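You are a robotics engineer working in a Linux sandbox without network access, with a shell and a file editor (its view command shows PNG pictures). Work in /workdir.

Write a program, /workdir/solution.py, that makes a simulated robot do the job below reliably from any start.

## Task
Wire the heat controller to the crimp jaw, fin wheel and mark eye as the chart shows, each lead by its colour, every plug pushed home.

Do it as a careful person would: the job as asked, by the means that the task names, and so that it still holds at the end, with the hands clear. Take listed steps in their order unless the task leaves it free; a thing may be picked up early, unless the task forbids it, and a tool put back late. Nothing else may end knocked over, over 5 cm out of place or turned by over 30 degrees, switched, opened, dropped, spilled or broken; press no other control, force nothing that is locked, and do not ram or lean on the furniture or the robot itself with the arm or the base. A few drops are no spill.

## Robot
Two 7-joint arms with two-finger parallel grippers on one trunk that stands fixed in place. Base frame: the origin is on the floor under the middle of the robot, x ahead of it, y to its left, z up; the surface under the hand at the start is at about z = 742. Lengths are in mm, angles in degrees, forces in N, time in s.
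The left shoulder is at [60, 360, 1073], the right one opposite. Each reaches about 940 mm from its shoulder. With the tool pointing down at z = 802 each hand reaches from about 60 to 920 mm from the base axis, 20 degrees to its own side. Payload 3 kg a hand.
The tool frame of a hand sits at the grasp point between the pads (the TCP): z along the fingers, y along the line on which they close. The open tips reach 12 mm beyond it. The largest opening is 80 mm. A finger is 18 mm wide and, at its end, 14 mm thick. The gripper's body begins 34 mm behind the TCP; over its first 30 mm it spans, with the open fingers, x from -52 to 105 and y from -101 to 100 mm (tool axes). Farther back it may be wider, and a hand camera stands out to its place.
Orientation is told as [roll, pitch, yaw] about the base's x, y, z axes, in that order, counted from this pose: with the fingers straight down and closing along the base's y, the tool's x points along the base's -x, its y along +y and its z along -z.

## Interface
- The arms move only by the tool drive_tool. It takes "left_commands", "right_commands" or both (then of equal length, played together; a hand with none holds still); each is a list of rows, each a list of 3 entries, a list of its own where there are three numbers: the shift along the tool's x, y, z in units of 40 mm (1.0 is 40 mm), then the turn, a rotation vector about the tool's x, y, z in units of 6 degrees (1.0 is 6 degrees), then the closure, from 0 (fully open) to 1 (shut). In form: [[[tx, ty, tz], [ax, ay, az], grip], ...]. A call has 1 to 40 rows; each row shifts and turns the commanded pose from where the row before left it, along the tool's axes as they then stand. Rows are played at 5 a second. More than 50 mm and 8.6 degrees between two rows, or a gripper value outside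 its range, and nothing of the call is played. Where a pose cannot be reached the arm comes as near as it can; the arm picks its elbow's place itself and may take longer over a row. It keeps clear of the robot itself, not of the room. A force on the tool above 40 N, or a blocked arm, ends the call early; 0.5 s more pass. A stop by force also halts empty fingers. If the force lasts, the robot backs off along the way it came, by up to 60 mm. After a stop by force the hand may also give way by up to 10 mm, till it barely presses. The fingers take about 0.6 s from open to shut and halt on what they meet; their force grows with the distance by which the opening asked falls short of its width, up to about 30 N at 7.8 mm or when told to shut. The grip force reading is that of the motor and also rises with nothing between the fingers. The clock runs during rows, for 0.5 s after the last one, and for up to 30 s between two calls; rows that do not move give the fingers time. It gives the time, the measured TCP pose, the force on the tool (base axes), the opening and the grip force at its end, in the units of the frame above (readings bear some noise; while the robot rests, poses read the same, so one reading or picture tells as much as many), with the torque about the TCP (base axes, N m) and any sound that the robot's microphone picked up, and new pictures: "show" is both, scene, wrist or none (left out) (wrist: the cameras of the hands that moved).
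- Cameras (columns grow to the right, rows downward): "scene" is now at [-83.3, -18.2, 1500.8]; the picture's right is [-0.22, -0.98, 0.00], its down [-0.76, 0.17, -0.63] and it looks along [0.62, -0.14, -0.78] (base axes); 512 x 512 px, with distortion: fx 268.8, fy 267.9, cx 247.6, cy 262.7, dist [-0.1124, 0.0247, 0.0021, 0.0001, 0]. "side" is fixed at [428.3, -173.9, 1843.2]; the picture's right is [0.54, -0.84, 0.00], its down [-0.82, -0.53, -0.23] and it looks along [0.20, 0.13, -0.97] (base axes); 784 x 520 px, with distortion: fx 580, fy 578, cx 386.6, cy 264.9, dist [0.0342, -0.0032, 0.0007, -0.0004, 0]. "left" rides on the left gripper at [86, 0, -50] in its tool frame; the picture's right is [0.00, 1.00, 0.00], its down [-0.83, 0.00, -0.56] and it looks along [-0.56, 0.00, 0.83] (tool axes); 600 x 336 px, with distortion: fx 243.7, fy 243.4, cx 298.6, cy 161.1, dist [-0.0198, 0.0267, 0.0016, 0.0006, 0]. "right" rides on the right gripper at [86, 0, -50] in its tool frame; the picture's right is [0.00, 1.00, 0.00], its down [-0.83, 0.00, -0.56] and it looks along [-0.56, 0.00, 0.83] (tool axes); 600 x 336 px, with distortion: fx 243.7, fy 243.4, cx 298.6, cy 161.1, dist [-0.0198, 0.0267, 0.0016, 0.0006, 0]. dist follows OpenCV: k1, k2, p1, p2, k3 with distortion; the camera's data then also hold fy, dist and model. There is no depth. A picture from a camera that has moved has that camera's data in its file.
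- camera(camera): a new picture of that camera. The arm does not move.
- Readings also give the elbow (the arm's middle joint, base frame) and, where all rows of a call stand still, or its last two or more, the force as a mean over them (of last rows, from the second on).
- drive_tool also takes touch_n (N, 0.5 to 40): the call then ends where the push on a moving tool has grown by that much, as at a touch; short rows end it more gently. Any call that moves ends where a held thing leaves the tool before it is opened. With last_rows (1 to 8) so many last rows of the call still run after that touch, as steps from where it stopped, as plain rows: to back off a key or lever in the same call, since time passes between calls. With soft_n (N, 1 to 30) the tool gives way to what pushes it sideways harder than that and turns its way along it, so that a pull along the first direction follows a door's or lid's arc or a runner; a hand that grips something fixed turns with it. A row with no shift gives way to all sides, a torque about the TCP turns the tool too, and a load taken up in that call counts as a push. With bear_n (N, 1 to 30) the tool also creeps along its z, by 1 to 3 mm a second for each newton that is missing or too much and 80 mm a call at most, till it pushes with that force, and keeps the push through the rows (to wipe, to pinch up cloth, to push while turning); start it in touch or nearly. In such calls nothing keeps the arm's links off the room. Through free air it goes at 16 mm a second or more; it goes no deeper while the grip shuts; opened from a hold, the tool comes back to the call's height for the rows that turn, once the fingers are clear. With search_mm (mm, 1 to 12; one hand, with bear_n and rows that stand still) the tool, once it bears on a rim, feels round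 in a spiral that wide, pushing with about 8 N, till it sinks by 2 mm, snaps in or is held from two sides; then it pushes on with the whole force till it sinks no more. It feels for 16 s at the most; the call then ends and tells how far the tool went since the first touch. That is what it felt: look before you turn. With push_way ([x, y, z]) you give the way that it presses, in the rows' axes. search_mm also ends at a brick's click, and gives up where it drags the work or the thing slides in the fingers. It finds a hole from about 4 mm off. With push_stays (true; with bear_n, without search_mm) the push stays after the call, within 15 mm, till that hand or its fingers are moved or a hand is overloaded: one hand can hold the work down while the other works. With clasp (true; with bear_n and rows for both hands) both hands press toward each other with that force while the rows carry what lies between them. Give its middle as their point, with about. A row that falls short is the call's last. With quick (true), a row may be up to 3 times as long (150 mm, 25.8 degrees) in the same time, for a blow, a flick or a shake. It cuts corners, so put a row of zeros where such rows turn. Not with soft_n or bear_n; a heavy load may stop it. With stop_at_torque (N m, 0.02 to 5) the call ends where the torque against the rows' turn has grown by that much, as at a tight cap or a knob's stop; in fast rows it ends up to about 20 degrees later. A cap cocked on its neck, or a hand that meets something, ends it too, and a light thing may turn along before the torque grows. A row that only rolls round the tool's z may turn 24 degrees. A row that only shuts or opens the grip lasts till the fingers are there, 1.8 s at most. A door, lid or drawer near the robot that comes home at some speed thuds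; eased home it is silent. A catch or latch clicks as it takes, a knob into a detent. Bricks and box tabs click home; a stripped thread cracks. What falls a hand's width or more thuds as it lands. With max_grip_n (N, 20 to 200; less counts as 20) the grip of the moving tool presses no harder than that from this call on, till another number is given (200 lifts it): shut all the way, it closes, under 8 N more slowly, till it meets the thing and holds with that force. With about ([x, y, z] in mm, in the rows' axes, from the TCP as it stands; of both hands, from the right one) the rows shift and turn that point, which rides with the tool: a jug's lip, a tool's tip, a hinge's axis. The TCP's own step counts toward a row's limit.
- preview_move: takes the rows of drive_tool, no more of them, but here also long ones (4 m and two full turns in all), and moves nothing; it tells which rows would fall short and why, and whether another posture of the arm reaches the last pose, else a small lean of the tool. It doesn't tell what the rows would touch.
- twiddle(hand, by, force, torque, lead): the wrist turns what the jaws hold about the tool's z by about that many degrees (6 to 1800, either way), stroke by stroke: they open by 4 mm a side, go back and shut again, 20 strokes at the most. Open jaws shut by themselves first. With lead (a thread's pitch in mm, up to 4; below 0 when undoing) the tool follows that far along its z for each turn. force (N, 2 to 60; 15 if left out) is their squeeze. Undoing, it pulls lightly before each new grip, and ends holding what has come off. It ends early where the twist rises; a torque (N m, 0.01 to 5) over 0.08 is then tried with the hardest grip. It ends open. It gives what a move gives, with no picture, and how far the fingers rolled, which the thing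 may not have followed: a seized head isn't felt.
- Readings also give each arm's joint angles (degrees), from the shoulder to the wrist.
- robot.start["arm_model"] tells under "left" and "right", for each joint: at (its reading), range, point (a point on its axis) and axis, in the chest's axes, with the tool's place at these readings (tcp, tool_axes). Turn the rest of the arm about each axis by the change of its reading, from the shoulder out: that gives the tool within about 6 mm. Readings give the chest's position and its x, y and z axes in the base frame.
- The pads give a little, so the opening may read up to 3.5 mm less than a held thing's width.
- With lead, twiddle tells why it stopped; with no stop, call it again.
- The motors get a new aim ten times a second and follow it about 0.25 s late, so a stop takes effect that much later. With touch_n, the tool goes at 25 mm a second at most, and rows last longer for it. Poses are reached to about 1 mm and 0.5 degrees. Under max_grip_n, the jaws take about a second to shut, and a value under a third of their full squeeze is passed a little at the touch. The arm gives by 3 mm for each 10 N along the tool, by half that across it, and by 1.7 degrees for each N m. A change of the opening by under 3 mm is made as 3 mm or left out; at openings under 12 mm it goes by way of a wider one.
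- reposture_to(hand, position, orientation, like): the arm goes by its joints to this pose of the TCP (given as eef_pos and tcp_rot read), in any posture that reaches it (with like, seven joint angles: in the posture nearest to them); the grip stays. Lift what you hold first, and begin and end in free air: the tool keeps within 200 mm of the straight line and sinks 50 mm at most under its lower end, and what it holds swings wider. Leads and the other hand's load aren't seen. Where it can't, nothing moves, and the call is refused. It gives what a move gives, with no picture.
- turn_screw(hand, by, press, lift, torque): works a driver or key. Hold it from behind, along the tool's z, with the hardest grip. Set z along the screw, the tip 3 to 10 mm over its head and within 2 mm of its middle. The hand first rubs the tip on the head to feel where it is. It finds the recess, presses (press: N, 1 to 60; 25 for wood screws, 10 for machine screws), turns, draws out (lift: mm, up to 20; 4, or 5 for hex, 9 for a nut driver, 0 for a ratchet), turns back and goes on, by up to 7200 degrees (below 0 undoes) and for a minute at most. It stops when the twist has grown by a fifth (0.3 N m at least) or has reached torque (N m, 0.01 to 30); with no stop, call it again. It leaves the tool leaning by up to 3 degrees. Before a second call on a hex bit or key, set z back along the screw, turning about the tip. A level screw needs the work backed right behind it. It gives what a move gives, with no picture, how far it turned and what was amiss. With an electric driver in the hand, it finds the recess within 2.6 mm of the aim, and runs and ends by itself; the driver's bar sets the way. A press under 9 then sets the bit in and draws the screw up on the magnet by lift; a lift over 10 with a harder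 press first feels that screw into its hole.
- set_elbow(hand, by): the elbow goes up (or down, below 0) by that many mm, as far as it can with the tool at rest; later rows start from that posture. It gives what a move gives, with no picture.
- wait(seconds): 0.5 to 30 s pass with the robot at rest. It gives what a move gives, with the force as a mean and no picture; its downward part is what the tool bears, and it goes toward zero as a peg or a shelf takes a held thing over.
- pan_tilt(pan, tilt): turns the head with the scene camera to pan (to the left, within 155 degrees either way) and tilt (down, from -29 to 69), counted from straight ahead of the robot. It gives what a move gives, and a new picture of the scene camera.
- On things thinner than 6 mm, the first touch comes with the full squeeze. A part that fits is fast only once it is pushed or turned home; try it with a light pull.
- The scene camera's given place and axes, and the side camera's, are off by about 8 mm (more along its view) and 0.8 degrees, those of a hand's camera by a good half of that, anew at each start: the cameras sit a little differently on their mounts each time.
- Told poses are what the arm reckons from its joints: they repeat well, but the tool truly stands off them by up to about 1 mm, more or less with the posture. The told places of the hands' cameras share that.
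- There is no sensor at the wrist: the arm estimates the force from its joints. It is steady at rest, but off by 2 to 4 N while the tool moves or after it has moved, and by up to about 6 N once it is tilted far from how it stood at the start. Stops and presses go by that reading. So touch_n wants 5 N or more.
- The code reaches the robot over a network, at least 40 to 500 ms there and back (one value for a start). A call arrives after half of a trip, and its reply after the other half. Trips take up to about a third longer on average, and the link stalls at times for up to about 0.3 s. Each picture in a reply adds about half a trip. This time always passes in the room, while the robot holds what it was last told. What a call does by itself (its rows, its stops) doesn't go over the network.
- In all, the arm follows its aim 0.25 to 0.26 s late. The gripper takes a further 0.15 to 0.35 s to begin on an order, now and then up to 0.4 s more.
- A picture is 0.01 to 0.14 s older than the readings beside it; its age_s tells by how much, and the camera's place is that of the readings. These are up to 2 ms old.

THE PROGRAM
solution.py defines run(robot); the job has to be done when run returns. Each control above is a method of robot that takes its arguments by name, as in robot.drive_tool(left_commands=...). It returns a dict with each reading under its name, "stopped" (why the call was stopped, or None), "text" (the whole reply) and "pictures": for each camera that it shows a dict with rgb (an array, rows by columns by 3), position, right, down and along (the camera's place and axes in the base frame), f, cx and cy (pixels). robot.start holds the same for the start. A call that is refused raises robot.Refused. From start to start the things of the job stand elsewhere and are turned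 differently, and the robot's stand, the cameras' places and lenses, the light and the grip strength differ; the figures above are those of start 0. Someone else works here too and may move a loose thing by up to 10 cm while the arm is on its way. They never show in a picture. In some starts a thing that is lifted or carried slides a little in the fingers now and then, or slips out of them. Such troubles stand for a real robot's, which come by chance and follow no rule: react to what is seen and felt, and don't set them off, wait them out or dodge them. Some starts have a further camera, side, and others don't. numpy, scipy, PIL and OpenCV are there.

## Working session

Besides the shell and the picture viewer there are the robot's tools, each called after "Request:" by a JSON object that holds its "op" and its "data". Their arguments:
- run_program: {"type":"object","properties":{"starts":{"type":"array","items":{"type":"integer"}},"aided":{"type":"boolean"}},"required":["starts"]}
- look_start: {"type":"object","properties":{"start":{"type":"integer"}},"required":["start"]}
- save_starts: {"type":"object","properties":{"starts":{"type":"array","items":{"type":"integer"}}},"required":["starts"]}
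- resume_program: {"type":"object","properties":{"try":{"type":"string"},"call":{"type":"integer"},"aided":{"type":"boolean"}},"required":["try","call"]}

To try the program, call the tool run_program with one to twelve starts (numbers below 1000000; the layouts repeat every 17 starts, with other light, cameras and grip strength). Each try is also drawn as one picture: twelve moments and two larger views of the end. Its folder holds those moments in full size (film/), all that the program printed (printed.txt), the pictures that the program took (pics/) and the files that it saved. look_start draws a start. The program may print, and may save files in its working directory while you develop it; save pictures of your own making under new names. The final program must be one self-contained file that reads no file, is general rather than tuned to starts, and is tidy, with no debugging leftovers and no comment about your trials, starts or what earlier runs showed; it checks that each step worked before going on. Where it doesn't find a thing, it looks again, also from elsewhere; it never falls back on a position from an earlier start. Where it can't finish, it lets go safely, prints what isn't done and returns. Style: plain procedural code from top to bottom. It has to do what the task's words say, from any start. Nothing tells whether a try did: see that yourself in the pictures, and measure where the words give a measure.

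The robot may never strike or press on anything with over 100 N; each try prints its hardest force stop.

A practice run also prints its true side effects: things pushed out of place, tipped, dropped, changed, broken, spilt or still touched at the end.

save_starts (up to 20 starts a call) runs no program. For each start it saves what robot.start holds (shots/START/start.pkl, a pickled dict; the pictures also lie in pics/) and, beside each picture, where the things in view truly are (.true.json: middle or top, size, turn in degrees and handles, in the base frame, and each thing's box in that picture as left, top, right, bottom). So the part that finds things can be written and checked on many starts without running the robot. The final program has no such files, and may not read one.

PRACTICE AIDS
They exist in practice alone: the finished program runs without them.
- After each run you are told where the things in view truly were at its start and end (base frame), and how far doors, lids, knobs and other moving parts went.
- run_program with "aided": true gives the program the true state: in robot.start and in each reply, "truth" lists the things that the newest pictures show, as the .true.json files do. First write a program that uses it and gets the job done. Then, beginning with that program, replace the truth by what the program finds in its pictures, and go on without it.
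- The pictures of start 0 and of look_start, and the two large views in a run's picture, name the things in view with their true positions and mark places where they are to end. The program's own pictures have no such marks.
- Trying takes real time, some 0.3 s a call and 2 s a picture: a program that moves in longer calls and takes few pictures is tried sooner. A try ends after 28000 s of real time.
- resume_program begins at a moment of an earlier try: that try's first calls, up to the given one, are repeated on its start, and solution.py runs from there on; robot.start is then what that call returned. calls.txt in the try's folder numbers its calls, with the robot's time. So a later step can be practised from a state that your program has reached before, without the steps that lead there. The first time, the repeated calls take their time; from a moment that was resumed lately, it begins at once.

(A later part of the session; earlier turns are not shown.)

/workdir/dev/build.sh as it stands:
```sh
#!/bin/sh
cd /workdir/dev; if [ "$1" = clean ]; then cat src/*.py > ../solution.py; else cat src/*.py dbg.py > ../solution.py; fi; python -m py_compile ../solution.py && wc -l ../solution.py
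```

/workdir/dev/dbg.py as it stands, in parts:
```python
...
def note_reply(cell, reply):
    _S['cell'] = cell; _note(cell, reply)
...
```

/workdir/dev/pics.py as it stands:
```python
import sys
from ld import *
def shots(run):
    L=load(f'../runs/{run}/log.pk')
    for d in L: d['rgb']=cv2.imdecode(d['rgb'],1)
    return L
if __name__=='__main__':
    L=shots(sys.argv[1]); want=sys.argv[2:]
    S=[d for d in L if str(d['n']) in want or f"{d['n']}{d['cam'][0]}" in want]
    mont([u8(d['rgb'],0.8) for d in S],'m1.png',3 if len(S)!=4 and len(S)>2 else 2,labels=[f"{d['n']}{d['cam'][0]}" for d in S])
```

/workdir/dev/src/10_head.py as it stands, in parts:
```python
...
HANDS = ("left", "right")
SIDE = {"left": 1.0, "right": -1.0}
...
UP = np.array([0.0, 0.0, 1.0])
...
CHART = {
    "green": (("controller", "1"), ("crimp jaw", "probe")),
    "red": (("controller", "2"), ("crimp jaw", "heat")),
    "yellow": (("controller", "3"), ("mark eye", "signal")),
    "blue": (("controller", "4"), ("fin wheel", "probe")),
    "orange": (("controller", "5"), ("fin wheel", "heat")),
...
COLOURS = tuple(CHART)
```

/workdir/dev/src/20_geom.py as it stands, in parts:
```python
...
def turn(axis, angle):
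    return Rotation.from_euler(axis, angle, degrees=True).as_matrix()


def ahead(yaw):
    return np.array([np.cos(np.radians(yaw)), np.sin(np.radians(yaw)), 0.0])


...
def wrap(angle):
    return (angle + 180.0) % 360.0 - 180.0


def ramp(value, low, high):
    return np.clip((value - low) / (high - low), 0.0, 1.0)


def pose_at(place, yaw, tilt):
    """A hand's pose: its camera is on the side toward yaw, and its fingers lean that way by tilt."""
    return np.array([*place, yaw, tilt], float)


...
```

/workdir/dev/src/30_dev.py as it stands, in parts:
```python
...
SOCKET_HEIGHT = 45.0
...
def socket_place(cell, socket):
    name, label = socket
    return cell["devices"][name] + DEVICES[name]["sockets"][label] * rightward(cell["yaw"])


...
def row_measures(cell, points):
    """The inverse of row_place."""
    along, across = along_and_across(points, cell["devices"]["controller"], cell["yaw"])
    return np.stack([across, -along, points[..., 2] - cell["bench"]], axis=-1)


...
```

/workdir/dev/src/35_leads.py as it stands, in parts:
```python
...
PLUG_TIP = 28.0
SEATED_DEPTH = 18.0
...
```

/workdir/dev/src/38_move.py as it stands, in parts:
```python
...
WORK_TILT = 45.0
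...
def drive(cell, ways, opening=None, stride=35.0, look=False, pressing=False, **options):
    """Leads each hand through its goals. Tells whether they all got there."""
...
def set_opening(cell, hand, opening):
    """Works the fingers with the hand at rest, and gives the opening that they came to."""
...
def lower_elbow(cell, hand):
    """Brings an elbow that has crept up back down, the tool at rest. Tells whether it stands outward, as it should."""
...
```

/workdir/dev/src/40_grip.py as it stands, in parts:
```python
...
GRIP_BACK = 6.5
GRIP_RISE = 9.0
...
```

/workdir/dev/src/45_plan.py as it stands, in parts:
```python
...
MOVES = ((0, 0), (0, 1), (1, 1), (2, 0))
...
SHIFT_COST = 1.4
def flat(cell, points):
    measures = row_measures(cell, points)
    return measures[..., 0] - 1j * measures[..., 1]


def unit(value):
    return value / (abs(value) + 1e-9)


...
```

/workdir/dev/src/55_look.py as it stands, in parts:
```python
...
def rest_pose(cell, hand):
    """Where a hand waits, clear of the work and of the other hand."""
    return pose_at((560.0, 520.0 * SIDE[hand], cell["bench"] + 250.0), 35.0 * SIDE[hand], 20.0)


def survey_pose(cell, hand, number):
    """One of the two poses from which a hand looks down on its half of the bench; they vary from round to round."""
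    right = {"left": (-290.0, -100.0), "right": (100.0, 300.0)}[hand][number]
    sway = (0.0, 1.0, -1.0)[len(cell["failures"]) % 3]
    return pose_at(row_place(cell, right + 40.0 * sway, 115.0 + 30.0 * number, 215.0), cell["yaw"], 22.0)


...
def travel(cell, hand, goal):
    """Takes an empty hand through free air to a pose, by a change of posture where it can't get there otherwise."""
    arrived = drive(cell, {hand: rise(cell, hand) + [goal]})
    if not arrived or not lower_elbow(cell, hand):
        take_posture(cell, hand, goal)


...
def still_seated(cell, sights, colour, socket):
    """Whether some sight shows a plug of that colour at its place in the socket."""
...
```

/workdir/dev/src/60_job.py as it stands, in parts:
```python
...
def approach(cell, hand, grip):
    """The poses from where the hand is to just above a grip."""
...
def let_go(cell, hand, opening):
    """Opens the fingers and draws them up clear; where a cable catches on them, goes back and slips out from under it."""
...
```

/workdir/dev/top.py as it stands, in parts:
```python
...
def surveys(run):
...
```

View /workdir/runs/010_start7/film.png

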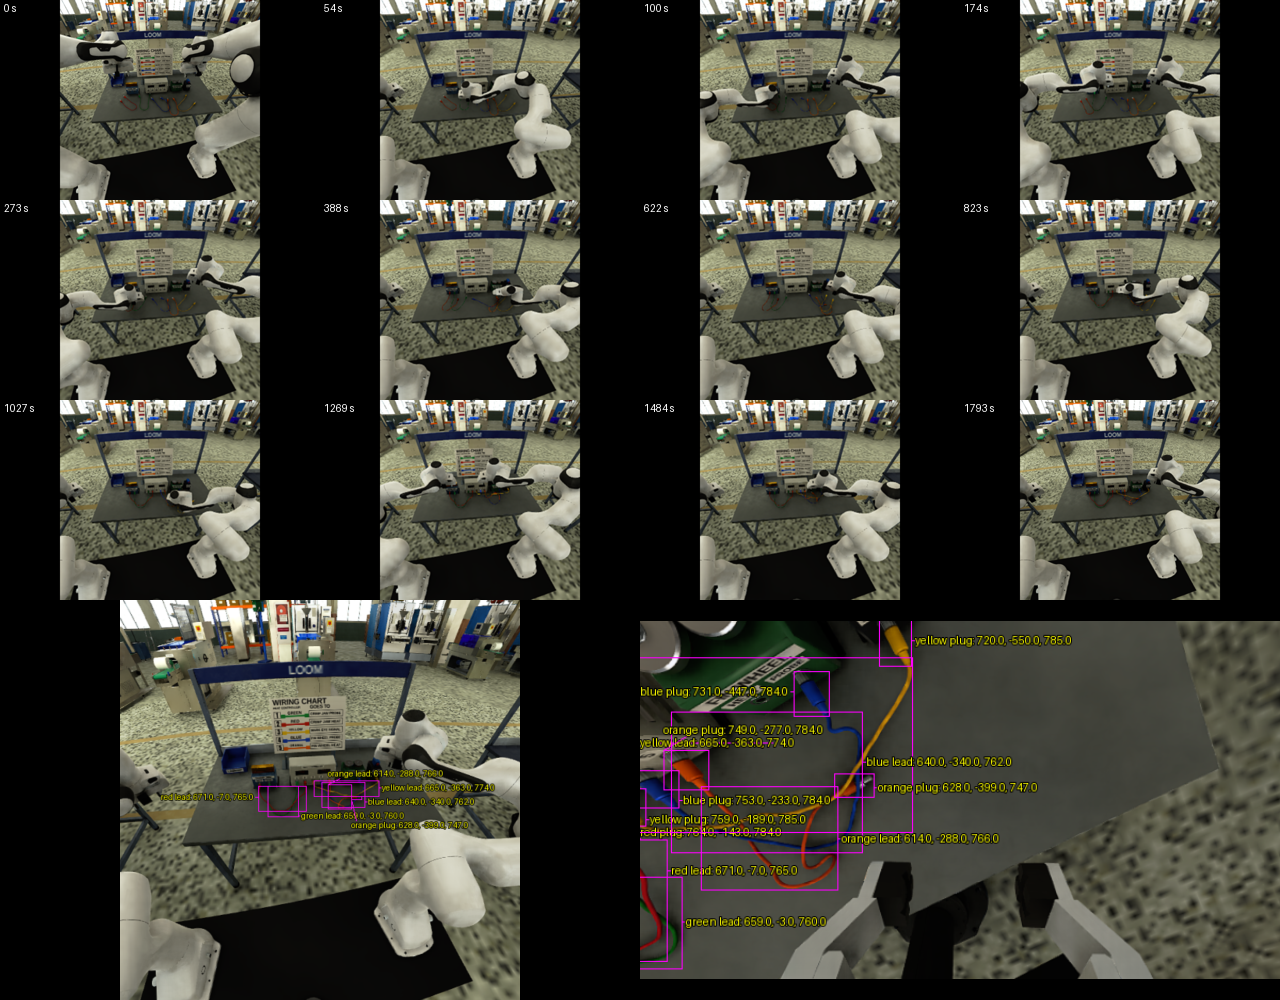

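```bash
cd /workdir/dev; T=../runs/010_start7/trace.txt; for r in 268,289 831,840 1165,1176 1257,1262 1370,1376; do sed -n ${r}p $T | sed 's/J\[[^]]*\]//; s/ cpu.*//' | cut -c1-170; echo; done; tail -1 $T | cut -c1-400
```

```text
   < take 13.70
   > carry 
     # 133 drive 331.4 r [694.3,-271.4,793.8,-6.1,45.3] F[0.3,-4.5,-1.5] o13.7 
       true in hand orange plug [2.7, 0.3, -8.8] yaw -1 tilt 88
   < carry True
   > insert  right orange [controller,5] 793.90
     > held_tip  right view orange
     < held_tip 30.00
     > find_socket  view [controller,5] [767.6, -279.1, 784.9]
     < find_socket [765.1, -278.9, 784.9]
   < insert False
   > put_back  right [630.9, -282.8, 756.3, -15.3, 45.0] 26.00
     # 134 drive 336.7 r [631.6,-282.9,840.1,-15.2,45.4] F[-0.5,-0.6,1.0] o13.7 
       true in hand orange plug [2.6, 0.4, -8.1] yaw -1 tilt 88
     > lay_down  right 26.00
       # 135 drive 341.7 r [632.1,-283.3,756.4,-15.2,45.4] F[-0.5,-2.2,-1.6] o13.7 
         true in hand orange plug [2.0, 0.2, -8.4] yaw -1 tilt 88
       # 136 drive 342.9 r [632.0,-283.2,756.7,-15.2,45.4] F[-0.7,-2.2,-1.8] o25.8 
       # 137 drive 347.5 r [631.8,-283.0,849.6,-15.2,45.4] F[-0.7,-1.2,0.2] o25.8 
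     < lay_down None
   < put_back None
 < plug_in False

   < take 3.90
   > carry 
     # 391 drive 990.5 r [592.6,-392.9,837.3,-45.8,34.8] F[4.3,-3.9,-1.8] o3.9  stopped in row 12 (right hand): the force on the tool changed by as much as was asked; the
     # 392 drive 991.9 r [610.8,-390.6,839.6,-45.7,35.1] F[-2.2,-2.8,-0.7] o3.9 
   < carry False
   > put_back  right [613.5, -391.8, 755.5, -45.8, 35.0] 42.00
     > lay_down  right 42.00
       # 393 drive 996.7 r [610.5,-389.7,756.9,-45.6,35.1] F[-1.3,-3.0,0.7] o3.9 
       # 394 drive 997.9 r [610.5,-389.7,756.9,-45.6,35.1] F[-1.0,-3.2,0.7] o42.0 
       # 395 drive 1002.5 r [610.1,-389.6,850.4,-45.6,35.1] F[-1.3,-1.0,-0.7] o42.0 

   < take 3.60
   > carry 
     # 563 drive 1405.8 r [631.9,-383.0,820.0,2.7,19.8] F[8.7,-2.7,-5.1] o3.4  stopped in row 12 (right hand): the force on the tool changed by as much as was asked; the 
     # 564 drive 1408.2 r [671.9,-385.2,821.9,2.8,19.7] F[-1.0,-1.8,-0.1] o3.4 
   < carry False
   > put_back  right [677.7, -386.7, 754.8, 2.8, 20.0] 42.00
     # 565 drive 1409.7 r [677.6,-386.2,839.9,2.7,20.1] F[-2.1,-1.3,0.4] o3.4 
     > lay_down  right 42.00
       # 566 drive 1414.5 r [676.9,-386.6,756.9,2.7,20.1] F[-2.1,0.1,-1.4] o3.4 
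       # 567 drive 1415.7 r [676.8,-387.1,756.8,2.7,20.2] F[-2.3,-0.5,0.6] o41.4 
       # 568 drive 1420.3 r [676.1,-387.4,851.3,2.7,20.2] F[-3.3,-2.2,0.8] o41.4 
     < lay_down None

   < take 3.40
   > carry 
     # 613 drive 1530.2 r [631.0,-382.3,823.1,2.3,20.3] F[7.7,-2.5,-5.0] o3.4  stopped in row 13 (right hand): the force on the tool changed by as much as was asked; the 
     # 614 drive 1532.5 r [671.5,-384.1,823.9,2.3,20.1] F[-0.6,-1.2,-0.2] o3.4 
   < carry False
   > put_back  right [676.6, -386.2, 754.8, 2.5, 20.0] 42.00

   < take 3.10
   > carry 
     # 674 drive 1681.1 r [629.2,-360.7,767.3,-25.7,20.6] F[7.0,-0.5,1.2] o2.8  stopped in row 5 (right hand): the force on the tool changed by as much as was asked; the 
     # 675 drive 1682.6 r [650.3,-361.2,766.6,-25.8,20.5] F[-2.0,-1.9,-1.4] o3.1 
   < carry False
   > put_back  right [652.6, -361.9, 754.8, -26.1, 20.0] 42.00
     > lay_down  right 42.00

 {devices:{controller:[777.5, -189.7, 785.0],crimp jaw:[805.6, 78.7, 786.0],fin wheel:[752.1, -423.5, 784.5],mark eye:[740.1, -553.3, 782.4]},yaw:-6.36,bench:740.32,felt:{right:740.32,left:740.32},mount:{right:[-2.5, 3.6, -2.3],left:[-0.1, 0.5, -5.9]},colours:{left:[[55.599998474121094, 56.599998474121094, 52.599998474121094],2.00],right:[[64.0, 59.400001525878906, 49.099998474121094],-1.50]}}
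```

```bash
cd /workdir/dev; cat > sy.py <<'E'
# outcome of shifts: where the plug was meant to lie and where the next survey saw it
import sys,re,glob
from top import *
for run in sys.argv[1:]:
    S=surveys(run); L=open(f'../runs/{run}/trace.txt').read().split('\n'); n=0; rows=[]
    for l in L:
        m=re.match(r'\s*# (\d+)',l)
        if m: n=int(m.group(1))
        if l.startswith(' < choose_move ['): cm=l
        if '> shift_plug' in l: sp=l
        if '< shift_plug True' in l: rows.append((n,cm,sp))
    for n,cm,sp in rows:
        ds=[s for s in S if s[0]['n']>n][0]; c=ds[0]['cell']
        col,x,y,yaw=re.search(r'(\w)<(-?\d+),(-?\d+),(-?\d+)',sp).groups(); d=re.search(r'way\(d(-?\d+)',sp).group(1)
        g=[float(v) for v in re.search(r'place:\[([-\d.]+), ([-\d.]+), [-\d.]+\],yaw:([-\d.]+)',cm).groups()]
        T=[t for dd in ds for t in dd['truth'] if 'plug' in t['name'] and t['name'][0]==col]
        t=min(T,key=lambda t:np.hypot(t['centre'][0]-g[0],t['centre'][1]-g[1]))
        f=lambda p:np.round(row_measures(c,np.array([p[0],p[1],0.]))[:2]).astype(int)
        print(run[-7:],col,'d',d.rjust(3),'from',f((float(x),float(y))),round(float(yaw)-c['yaw']),'to',f(g),round(g[2]-c['yaw']),'off',f(t['centre'])-f(g),'yaw',round(wrap(t['yaw']+90-c['yaw'])))
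E
python sy.py 010_start1 010_start3 010_start5 010_start11 009_start13
```

```text
_start1 y d  98 from [187 175] -6 to [ 66 103] 15 off [84  6] yaw -27
_start1 r d  42 from [-288   79] 44 to [-192   75] -27 off [ 1 -1] yaw -23
_start1 o d  10 from [147  50] 14 to [75 75] 20 off [ 0 -1] yaw 20
_start1 b d  42 from [-47  42] 9 to [-70  75] -5 off [ 1 -3] yaw 6
_start1 b d  42 from [-46  78] 60 to [-21 103] 34 off [-2 -2] yaw 45
_start1 o d  66 from [82 80] 29 to [153  75] 28 off [-1 -3] yaw 16
_start1 o d  10 from [150  66] 6 to [ 30 187] 46 off [-8 -5] yaw 82
_start3 b d  50 from [35 52] 8 to [154  75] -13 off [ 1 -2] yaw -13
_start3 g d  42 from [-184    8] -13 to [-187   75] 10 off [ 0 -1] yaw 10
_start3 r d  74 from [-330   38] 45 to [-331   75] 31 off [-1  2] yaw 46
_start3 r d  50 from [-333   77] 47 to [-382   75] 35 off [15 -1] yaw 65
_start3 r d  98 from [-368   74] 66 to [-369   75] 34 off [ 3 11] yaw 69
_start3 r d  42 from [-366   87] 68 to [-367   75] 33 off [17 -1] yaw 60
_start3 r d  98 from [-351   74] 59 to [-376  103] 38 off [15  8] yaw 70
_start5 y d  10 from [116 153] 1 to [189  75] -19 off [1 8] yaw -10
_start5 b d   5 from [-16 206] -66 to [-39 159] -37 off [ 0 -2] yaw -38
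_start5 b d  10 from [-41 166] -22 to [  9 159] -32 off [ 0 -1] yaw -32
_start5 b d  58 from [21 83] 40 to [-26 131] 38 off [0 3] yaw 63
_start5 r d  82 from [-334   14] 44 to [-334   75] 31 off [ 6 -1] yaw 43
_start5 g d  42 from [-158   58] 14 to [-158   75] -28 off [ 1 -4] yaw -15
_start5 r d  42 from [-314   88] 41 to [-313  131] 38 off [ 3 -3] yaw 50
start11 o d   5 from [126 210] -17 to [149 103] 8 off [-1  0] yaw 10
start11 y d   5 from [263 109] 34 to [214  75] 10 off [ 0 -1] yaw 10
start11 g d  10 from [ 81 147] -1 to [ 31 103] 5 off [-1 -5] yaw 8
start11 r d   5 from [-152  144] -45 to [-176  103] -33 off [0 0] yaw -33
start13 y d   5 from [228 135] 24 to [323  75] -14 off [ 0 -2] yaw -15
start13 o d  42 from [192  87] -3 to [239 103] -14 off [0 0] yaw -13
start13 g d  42 from [-98 104] 20 to [-76  75] 12 off [-2  1] yaw 13
start13 r d  74 from [-340  109] 63 to [-341   75] 31 off [7 8] yaw 56
start13 r d  58 from [-334   84] 55 to [-335  131] 39 off [0 7] yaw 65
```

```bash
cd /workdir/dev; grep -n "snap" ../runs/010_start11/trace.txt | head -2 | cut -c1-200; grep -n "snap" ../runs/010_start11/calls.txt | head -2; sed -n 50,62p ../runs/010_start11/calls.txt
cat > ../solution.py <<'E'
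import numpy as np
from scipy.spatial.transform import Rotation
def run(robot):
    r=robot.start; h='left'
    A=Rotation.from_euler('xyz',r[h+'_tcp_rot'],degrees=True).as_matrix()@np.diag([-1.,1,-1])
    f=A[:,2]*[1,1,0]; f/=np.linalg.norm(f); w=A.T@f; p0=np.array(r[h+'_eef_pos'])
    def step(d,g=1.0,show=True):
        r=robot.drive_tool(**{h+'_commands':[[(w*d/40).tolist(),[0,0,0],g]]},show='wrist')
        T=[t for t in r.get('truth',[]) if 'plug' in t['name'] and np.linalg.norm(np.array(t['centre'])-p0)<40]
        print(d,round((r[h+'_eef_pos']-p0)@f,1),round(r[h+'_contact_force']@f,1),r.get('heard'),[(round((t['centre']-p0)@f,1),t.get('tilt')) for t in T])
    step(0)
    for i in range(9): step(-1.5)
    for i in range(9): step(1.5)
    for i in range(8): step(-1.5)
    step(0,0.67); step(0,0.67)
E
```

```text
125:       # 58 drive 169.3 l [782.7,87.8,787.5,-13.7,44.8] F[-11.9,3.9,-1.7] o13.5 J[-28,83,63,87,-129,38,-106] heard: snap
182:       # 83 drive 228.7 r [693.4,-288.2,788.7,-13.8,44.7] F[-14.8,1.5,1.4] o13.5 J[-60,80,68,120,-142,61,-84] heard: snap
50 147.8 s drive_tool
51 148.8 s drive_tool
52 160.7 s drive_tool
53 163.1 s drive_tool
54 164.6 s drive_tool
55 165.8 s drive_tool
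56 167.0 s drive_tool
57 168.1 s drive_tool
58 169.3 s drive_tool
59 170.3 s drive_tool
60 172.1 s drive_tool
61 175.4 s drive_tool
62 178.0 s drive_tool
```

Request:
{"op": "resume_program", "data": {"try": "010_start11", "call": 59, "aided": true}}

```text
start 11: the program ran to its end; ended at 202 s after 29 calls; force stops 0; side effects: none; picture: runs/011_start11/film.png
truly, at the start (base frame, mm): green lead middle [451.0, -110.0, 738.0]; green plug middle [589.0, -68.0, 741.0], turned -77.0 degrees; green plug middle [560.0, -173.0, 741.0], turned -94.0 degrees; red lead middle [498.0, 31.0, 737.0]; red plug middle [623.0, 49.0, 741.0], turned -105.0 degrees; red plug middle [622.0, -16.0, 741.0], turned -90.0 degrees; yellow lead middle [446.0, -514.0, 737.0]; yellow plug middle [567.0, -437.0, 741.0], turned -70.0 degrees; yellow plug middle [564.0, -523.0, 741.0], turned -66.0 degrees; blue lead middle [554.0, -135.0, 740.0]; blue plug middle [692.0, -122.0, 741.0], turned -136.0 degrees; blue plug middle [634.0, -177.0, 741.0], turned -137.0 degrees; orange lead middle [407.0, -191.0, 736.0]; orange plug middle [538.0, -211.0, 741.0], turned -115.0 degrees; orange plug middle [502.0, -282.0, 741.0], turned -121.0 degrees
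truly, at the end (base frame, mm): green lead middle [451.0, -110.0, 737.0]; green plug middle [589.0, -68.0, 741.0], turned -77.0 degrees; green plug middle [560.0, -173.0, 742.0], turned -94.0 degrees; red lead middle [625.0, 119.0, 737.0]; red plug middle [779.0, 88.0, 741.0], turned -117.0 degrees; red plug middle [633.0, -29.0, 741.0], turned -151.0 degrees; yellow lead middle [473.0, -433.0, 737.0]; yellow plug middle [613.0, -399.0, 741.0], turned -94.0 degrees; yellow plug middle [575.0, -523.0, 741.0], turned -103.0 degrees; blue lead middle [554.0, -135.0, 740.0]; blue plug middle [692.0, -122.0, 741.0], turned -136.0 degrees; blue plug middle [634.0, -177.0, 741.0], turned -137.0 degrees; orange lead middle [456.0, -293.0, 737.0]; orange plug middle [553.0, -209.0, 741.0], turned -78.0 degrees; orange plug middle [601.0, -328.0, 741.0], turned -94.0 degrees; blue loom bin middle [1108.0, 197.0, 774.0], turned -101.0 degrees
0 0.0 -9.8 None [(np.float64(7.3), 91)]
-1.5 0.0 -3.0 None [(np.float64(7.3), 92)]
-1.5 -0.0 4.7 None [(np.float64(7.3), 92)]
-1.5 -0.1 6.8 None [(np.float64(7.3), 92)]
-1.5 -1.6 8.5 None [(np.float64(5.4), 92)]
-1.5 -4.0 4.8 None [(np.float64(3.2), 92)]
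-1.5 -7.0 0.2 None [(np.float64(0.0), 92)]
-1.5 -8.9 0.4 pop [(np.float64(-1.9), 92)]
-1.5 -11.2 -0.8 None [(np.float64(-4.3), 92)]
-1.5 -12.8 -0.9 None [(np.float64(-5.3), 92)]
1.5 -11.0 -1.5 None [(np.float64(-4.1), 92)]
1.5 -9.5 -0.1 None [(np.float64(-1.9), 91)]
1.5 -8.7 -2.0 None [(np.float64(-0.9), 91)]
1.5 -7.0 -3.8 None [(np.float64(0.0), 91)]
1.5 -5.8 -4.5 None [(np.float64(1.0), 91)]
1.5 -4.9 -6.0 None [(np.float64(2.2), 91)]
1.5 -3.4 -9.3 None [(np.float64(4.1), 91)]
1.5 -2.9 -10.3 None [(np.float64(4.1), 91)]
1.5 -1.8 -11.6 None [(np.float64(5.4), 91)]
-1.5 -1.6 -8.9 None [(np.float64(5.4), 91)]
-1.5 -1.6 -2.0 None [(np.float64(5.4), 91)]
-1.5 -1.6 4.8 None [(np.float64(5.4), 91)]
-1.5 -1.6 8.2 None [(np.float64(5.1), 92)]
-1.5 -3.8 6.3 None [(np.float64(4.1), 91)]
-1.5 -6.4 1.3 None [(np.float64(1.0), 91)]
-1.5 -9.5 -0.5 None [(np.float64(-1.9), 91)]
-1.5 -11.1 -1.9 None [(np.float64(-3.1), 91)]
0 -11.1 -1.7 None []
0 -11.1 -1.9 None []
```

```bash
cd /workdir/dev; mkdir -p old/v2 && cp src/*.py old/v2/
cat > rp.py <<'E'
def rp(f,*pairs):
    p='/workdir/dev/'+f; s=open(p).read()
    for a,b in zip(pairs[::2],pairs[1::2]):
        assert s.count(a)==1,(f,s.count(a),a)
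        s=s.replace(a,b)
    open(p,'w').write(s)
E
python - <<'E'
from rp import rp
rp('dbg.py',"cv2.imencode('.png', np.asarray(p['rgb']))[1]","cv2.imencode('.jpg', np.asarray(p['rgb']), [cv2.IMWRITE_JPEG_QUALITY, 95, cv2.IMWRITE_JPEG_SAMPLING_FACTOR, cv2.IMWRITE_JPEG_SAMPLING_FACTOR_444])[1]",
 "'feel_home'","'bear_on', 'press_again'")
rp('src/60_job.py',
'''def feel_home(cell, hand):
    """Feels round for the hole with a plug that bears on the rim, and pushes on. Tells whether it snapped in."""
    way = cell["frame"][hand][1].T @ ahead(cell["yaw"])
    note_reply(cell, cell["robot"].drive_tool(**{hand + "_commands": [[[0, 0, 0], [0, 0, 0], 1.0]] * 3},
                                              bear_n=28.0, search_mm=6.0, push_way=way.tolist()))
''','''def bear_on(cell, hand, **search):
    """Presses the held plug firmly toward its socket, feeling round for the hole if asked to. Tells whether it snapped in."""
    way = cell["frame"][hand][1].T @ ahead(cell["yaw"])
    note_reply(cell, cell["robot"].drive_tool(**{hand + "_commands": [[[0, 0, 0], [0, 0, 0], 1.0]] * (3 if search else 10)},
                                              bear_n=28.0, push_way=way.tolist(), **search))
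''',
"not 31.8 < tip < 41.0","not 27.5 < tip < 42.0",
'''        if home or feel_home(cell, hand):
            cell["seated"][socket] = mouth - SEATED_DEPTH * forward
''','''        if home or bear_on(cell, hand, search_mm=6.0):
            place = cell["frame"][hand][0] + (tip - PLUG_TIP - GRIP_BACK) * forward
            cell["seated"][socket] = {"hand": hand, "grip": pose_at(place, cell["yaw"], WORK_TILT)}
''',
'''def shake_off(''','''def press_again(cell, socket):
    """Grips a seated plug and presses it home once more; if the fingers find none, the socket counts as empty again."""
    hand, grip = cell["seated"][socket]["hand"], cell["seated"][socket]["grip"]
    if not drive(cell, {hand: approach(cell, hand, grip)}, opening=26.0, stride=25.0):
        return
    if drive(cell, {hand: [grip]}, stride=4.0, touch_n=8.0):
        if set_opening(cell, hand, 0.0) > 8.0:
            bear_on(cell, hand)
        else:
            del cell["seated"][socket]
    let_go(cell, hand, 26.0)


def shake_off(''',
'''def wire_all(''','''def try_seats(cell, sockets):
    """Has the hands that seated these plugs try them again. Tells whether they are all still in."""
    for hand, idle in (HANDS, HANDS[::-1]):
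        own = [socket for socket, seat in cell["seated"].items() if socket in sockets and seat["hand"] == hand]
        if own:
            travel(cell, idle, rest_pose(cell, idle))
            travel(cell, hand, survey_pose(cell, hand, 0))
            for socket in sorted(own, key=lambda socket: -SIDE[hand] * socket_place(cell, socket)[1]):
                press_again(cell, socket)
                lower_elbow(cell, hand)
            travel(cell, hand, survey_pose(cell, hand, 0))
    return all(socket in cell["seated"] for socket in sockets)


def wire_all(''',
'''        for colour, sockets in CHART.items():
            for socket in sockets:
                if socket in cell["seated"] and not still_seated(cell, sights, colour, socket):
                    print("not seen", socket)
        if len(cell["seated"]) == 10:
            return
''','''        complete = len(cell["seated"]) == 2 * len(CHART)
        if not try_seats(cell, [socket for colour, sockets in CHART.items() for socket in sockets if socket in cell["seated"]
                                and (complete or not still_seated(cell, sights, colour, socket))]):
            continue
        if complete:
            return
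''',
'''    cell["shifts"][plug["colour"]] += spot is not None
''','''    if spot:
        cell["shifts"][plug["colour"]].append(spot["place"])
''',
'"shifts": dict.fromkeys(COLOURS, 0)','"shifts": {colour: [] for colour in COLOURS}',
"ROUNDS = 40","ROUNDS = 50")
rp('src/55_look.py','''    home = np.append(cell["seated"][socket][:2], cell["bench"] + SOCKET_HEIGHT)
''','''    home = cell["seated"][socket]["grip"][:3] + GRIP_BACK * ahead(cell["yaw"]) - GRIP_RISE * UP
''')
rp('src/45_plan.py',
"SHIFT_COST = 1.4\n","FENCE_COST = 0.8\nSHIFT_COST = 1.4\n",
"heads[end] = 1j if seated else 1j * unit((goal - bend) / 1j) ** 0.6","heads[end] = 1j if seated else 1j * unit((goal - bend) / 1j) ** 0.9",
'''    own += ramp(np.abs(np.angle(takes[1] / 1j, deg=True)), 50.0, 110.0)
''','''    own += ramp(np.abs(np.angle(takes[1] / 1j, deg=True)), 55.0, 115.0)
''',
'''    for move, (state, end) in enumerate(MOVES):
        if state == lead["state"] and len''','''    own = np.maximum(own, ramp(100.0 * np.abs(takes[1].real) - 17.0 * takes[1].imag + takes[0].imag, -45.0, -5.0))
    for move, (state, end) in enumerate(MOVES):
        if state == lead["state"] and len''',
'''    return costs


def order_costs''','''    left, right = other["homes"].real
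    costs[:, 3] += FENCE_COST * ramp(right - left, 150.0, 360.0) * (left < lead["homes"].real.mean() < right) * (right - left > np.ptp(lead["homes"].real))
    return costs


def order_costs''',
'''    effort = SHIFT_COST + 0.4 * cell["shifts"][lead["colour"]] + 0.5''','''    tried = flat(cell, np.reshape(cell["shifts"][lead["colour"]], (-1, 3)))
    effort = SHIFT_COST + 0.3 * len(tried) + 0.5''',
'''        for other in others:
            changed[''','''        cost += 0.7 * np.exp(-(np.abs(tried - spot) / 40.0) ** 2).sum()
        for other in others:
            changed[''',
'''cell["yaw"] + np.angle(lay["heads"][end] / 1j, deg=True)}''','''cell["yaw"] + 0.6 * np.angle(lay["heads"][end] / 1j, deg=True)}''')
rp('src/40_grip.py',
'''    ways = []
    for hold in holds:''','''    swing, ways = wrap(spot["yaw"] - plug["yaw"]), []
    for hold in holds:''',
'''                laid = pose_at((*(spot["place"] - hold["distance"] * ahead(spot["yaw"]))[:2], height), spot["yaw"] + flip, tilt)
''','''                laid = pose_at(spot["place"] + turn("z", swing) @ (grip[:3] - plug["place"]), grip[3] + swing, tilt)
''')
E
grep -n "def row_measures" -A8 src/30_dev.py; grep -n "def device_boxes" -A12 src/30_dev.py; sed -n 1,30p src/30_dev.py; ./build.sh; cat pl.py pics.py
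```

```text
142:def row_measures(cell, points):
143-    """The inverse of row_place."""
144-    along, across = along_and_across(points, cell["devices"]["controller"], cell["yaw"])
145-    return np.stack([across, -along, points[..., 2] - cell["bench"]], axis=-1)
146-
147-
148-def device_boxes(cell):
149-    """The devices' solids as their lowest and highest row measures."""
150-    boxes = []
148:def device_boxes(cell):
149-    """The devices' solids as their lowest and highest row measures."""
150-    boxes = []
151-    for name, place in cell["devices"].items():
152-        right, out, _ = row_measures(cell, place)
153-        for half, front, back, top in DEVICES[name]["solids"]:
154-            boxes.append([[right - half, out - back, 0.0], [right + half, out - front, SOCKET_HEIGHT + top]])
155-    return np.array(boxes)
156-
157-
158-def find_socket(cell, view, socket, guess):
159-    """Where a socket is, by its ring and label in a close picture, or None."""
160-    step, yaw = 0.5, cell["yaw"]


# ---------------------------------------------------------------- the devices

SOCKET_HEIGHT = 45.0
BENCH_NOMINAL = 742.0

# Faces are told from the middle of their row of sockets: to the right and up. A patch is
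# (left, right, bottom, top, brightness); a solid is (half width, front, back, top), counted back from the face.
DEVICES = {
    "controller": {
        "sockets": {"1": -90.0, "2": -45.0, "3": 0.0, "4": 45.0, "5": 90.0},
        "face": (121.0, -34.0, 82.0), "paint": (0.75, 0.74, 0.68),
        "patches": [(-95, -25, 42, 72, 0.05), (25, 95, 42, 72, 0.05)]
                   + [(u - 12, u + 12, 13.5, 29.5, 0.85) for u in range(-90, 91, 45)]
                   + [(u - 3, u + 3, 16.5, 26.5, 0.45) for u in range(-90, 91, 45)],
        "solids": [(126.0, 0.0, 110.0, 105.0)]},
    "crimp jaw": {
        "sockets": {"heat": -26.0, "probe": 26.0},
        "face": (62.0, -33.0, 53.0), "paint": (0.14, 0.24, 0.32),
        "patches": [(-60, 60, 33, 50, 0.85), (-48.5, -3.5, 14, 28, 0.85), (3.5, 48.5, 14, 28, 0.85),
                    (-43, 43, 36.5, 46.5, 0.5), (-42.5, -9.5, 17, 25, 0.5), (8, 44, 17.5, 24.5, 0.5)],
        "solids": [(64.0, 0.0, 80.0, 56.0), (60.0, 18.0, 65.0, 92.0)]},
    "fin wheel": {
        "sockets": {"heat": -26.0, "probe": 26.0},
        "face": (58.0, -33.0, 53.0), "paint": (0.07, 0.22, 0.08),
        "patches": [(-56.5, 56.5, 33, 50, 0.85), (-48.5, -3.5, 14, 28, 0.85), (3.5, 48.5, 14, 28, 0.85),
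                    (-43, 43, 36.5, 46.5, 0.5), (-42.5, -9.5, 17, 25, 0.5), (8, 44, 17.5, 24.5, 0.5)],
        "solids": [(61.0, 0.0, 80.0, 56.0), (54.0, 10.0, 65.0, 85.0)]},
    "mark eye": {
1513 ../solution.py
from top import *
def sight_of(d):
    c=dict(d['cell']); c['reply']=reply_of(d); return read_bench(c,d['cam'])
BGR={'green':(0,255,0),'red':(0,0,255),'yellow':(0,255,255),'blue':(255,120,0),'orange':(0,140,255)}
def plan_pic(ds,step=2.0):
    c=dict(ds[0]['cell']); c.setdefault('failures',[]); c.setdefault('shifts',dict.fromkeys(COLOURS,0))
    ov=merge_sights([sight_of(d) for d in ds]); t=time.time(); mv=choose_move(c,ov); t=time.time()-t
    leads=[foresee(c,model_lead(c,ov,k)) for k in COLOURS]; cl={(i,j):clash(a,b) for i,a in enumerate(leads) for j,b in enumerate(leads) if i!=j}
    im=topdown(ds,step,(-520,480),(-60,400)); px=lambda z:(int((z.real+520)/step),int((-z.imag+60)/step))
    C=order_costs(leads,cl)
    for i,l in enumerate(leads):
        for p in leg_points(l['lay']).ravel(): cv2.circle(im,px(p),1,(255,255,255),-1)
        for e in l['plugs']: cv2.putText(im,f"{C[i,e]:.1f}{'!'*int(l['awkward'][e])}",px(l['lay']['ends'][e]+30j-20),0,.35,BGR[l['colour']],1)
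    if mv:
        a=flat(c,mv[0]['place']); b=flat(c,mv[2]['place'] if mv[2] else socket_place(c,mv[1])); cv2.arrowedLine(im,px(a),px(b),(255,0,255) if mv[2] else (255,255,0),2,tipLength=.1)
    print(round(t,1),{l['colour']:l['under'] for l in leads if l['under']}); return im
if __name__=='__main__':
    J=[a.split(':') for a in sys.argv[1:]]; mont([plan_pic(surveys(r)[int(k)]) for r,k in J],'m1.png',3,labels=sys.argv[1:])
def explain(ds):
    c=dict(ds[0]['cell']); c.setdefault('failures',[]); c.setdefault('shifts',dict.fromkeys(COLOURS,0))
    ov=merge_sights([sight_of(d) for d in ds]); leads=[foresee(c,model_lead(c,ov,k)) for k in COLOURS]; cl={(i,j):clash(a,b) for i,a in enumerate(leads) for j,b in enumerate(leads) if i!=j}
    out=[]
    while any(l['state']!=3 for l in leads):
        C=order_costs(leads,cl); i,e=np.unravel_index(np.argmin(C),C.shape); l=leads[i]; m=MOVES.index((l['state'],e)); t=l['takes'][:,m]
        out.append(f"{l['colour'][0]}{'LR'[e]}({t[0].real:.0f},{-t[0].imag:.0f},{np.angle(t[1]/1j,deg=True):.0f}) own{l['own'][m]:.1f} "+''.join(f"{leads[j]['colour'][0]}{cl[i,j][m,leads[j]['state']]:.1f}" for j in range(5) if j!=i and cl[i,j][m,leads[j]['state']]>.1))
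        l['state']|=1<<e
    print('; '.join(out))
import sys
from ld import *
def shots(run):
    L=load(f'../runs/{run}/log.pk')
    for d in L: d['rgb']=cv2.imdecode(d['rgb'],1)
    return L
if __name__=='__main__':
    L=shots(sys.argv[1]); want=sys.argv[2:]
    S=[d for d in L if str(d['n']) in want or f"{d['n']}{d['cam'][0]}" in want]
    mont([u8(d['rgb'],0.8) for d in S],'m1.png',3 if len(S)!=4 and len(S)>2 else 2,labels=[f"{d['n']}{d['cam'][0]}" for d in S])
```

```bash
cd /workdir/dev; python - <<'E'
from rp import rp
rp('src/45_plan.py','''    left, right = other["homes"].real
    costs[:, 3] += FENCE_COST * ramp(right - left, 150.0, 360.0) * (left < lead["homes"].real.mean() < right) * (right - left > np.ptp(lead["homes"].real))
''','''    left, right = other["homes"].real
    if left < lead["homes"][0].real and lead["homes"][1].real < right:
        costs[:, 3] += FENCE_COST * ramp(right - left, 150.0, 360.0)
''')
s=open('pl.py').read().replace("c.setdefault('shifts',dict.fromkeys(COLOURS,0))","c['shifts']={k:v if isinstance(v,list) else [] for k,v in c.get('shifts',dict.fromkeys(COLOURS,0)).items()}"); open('pl.py','w').write(s)
E
./build.sh; python pl.py 010_start3:0 010_start3:6 010_start5:0
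```

```text
1514 ../solution.py
1.6 {'yellow': ['orange'], 'orange': ['yellow']}
1.3 {'yellow': ['orange'], 'orange': ['yellow', 'blue']}
1.6 {'green': ['blue'], 'orange': ['yellow']}
```

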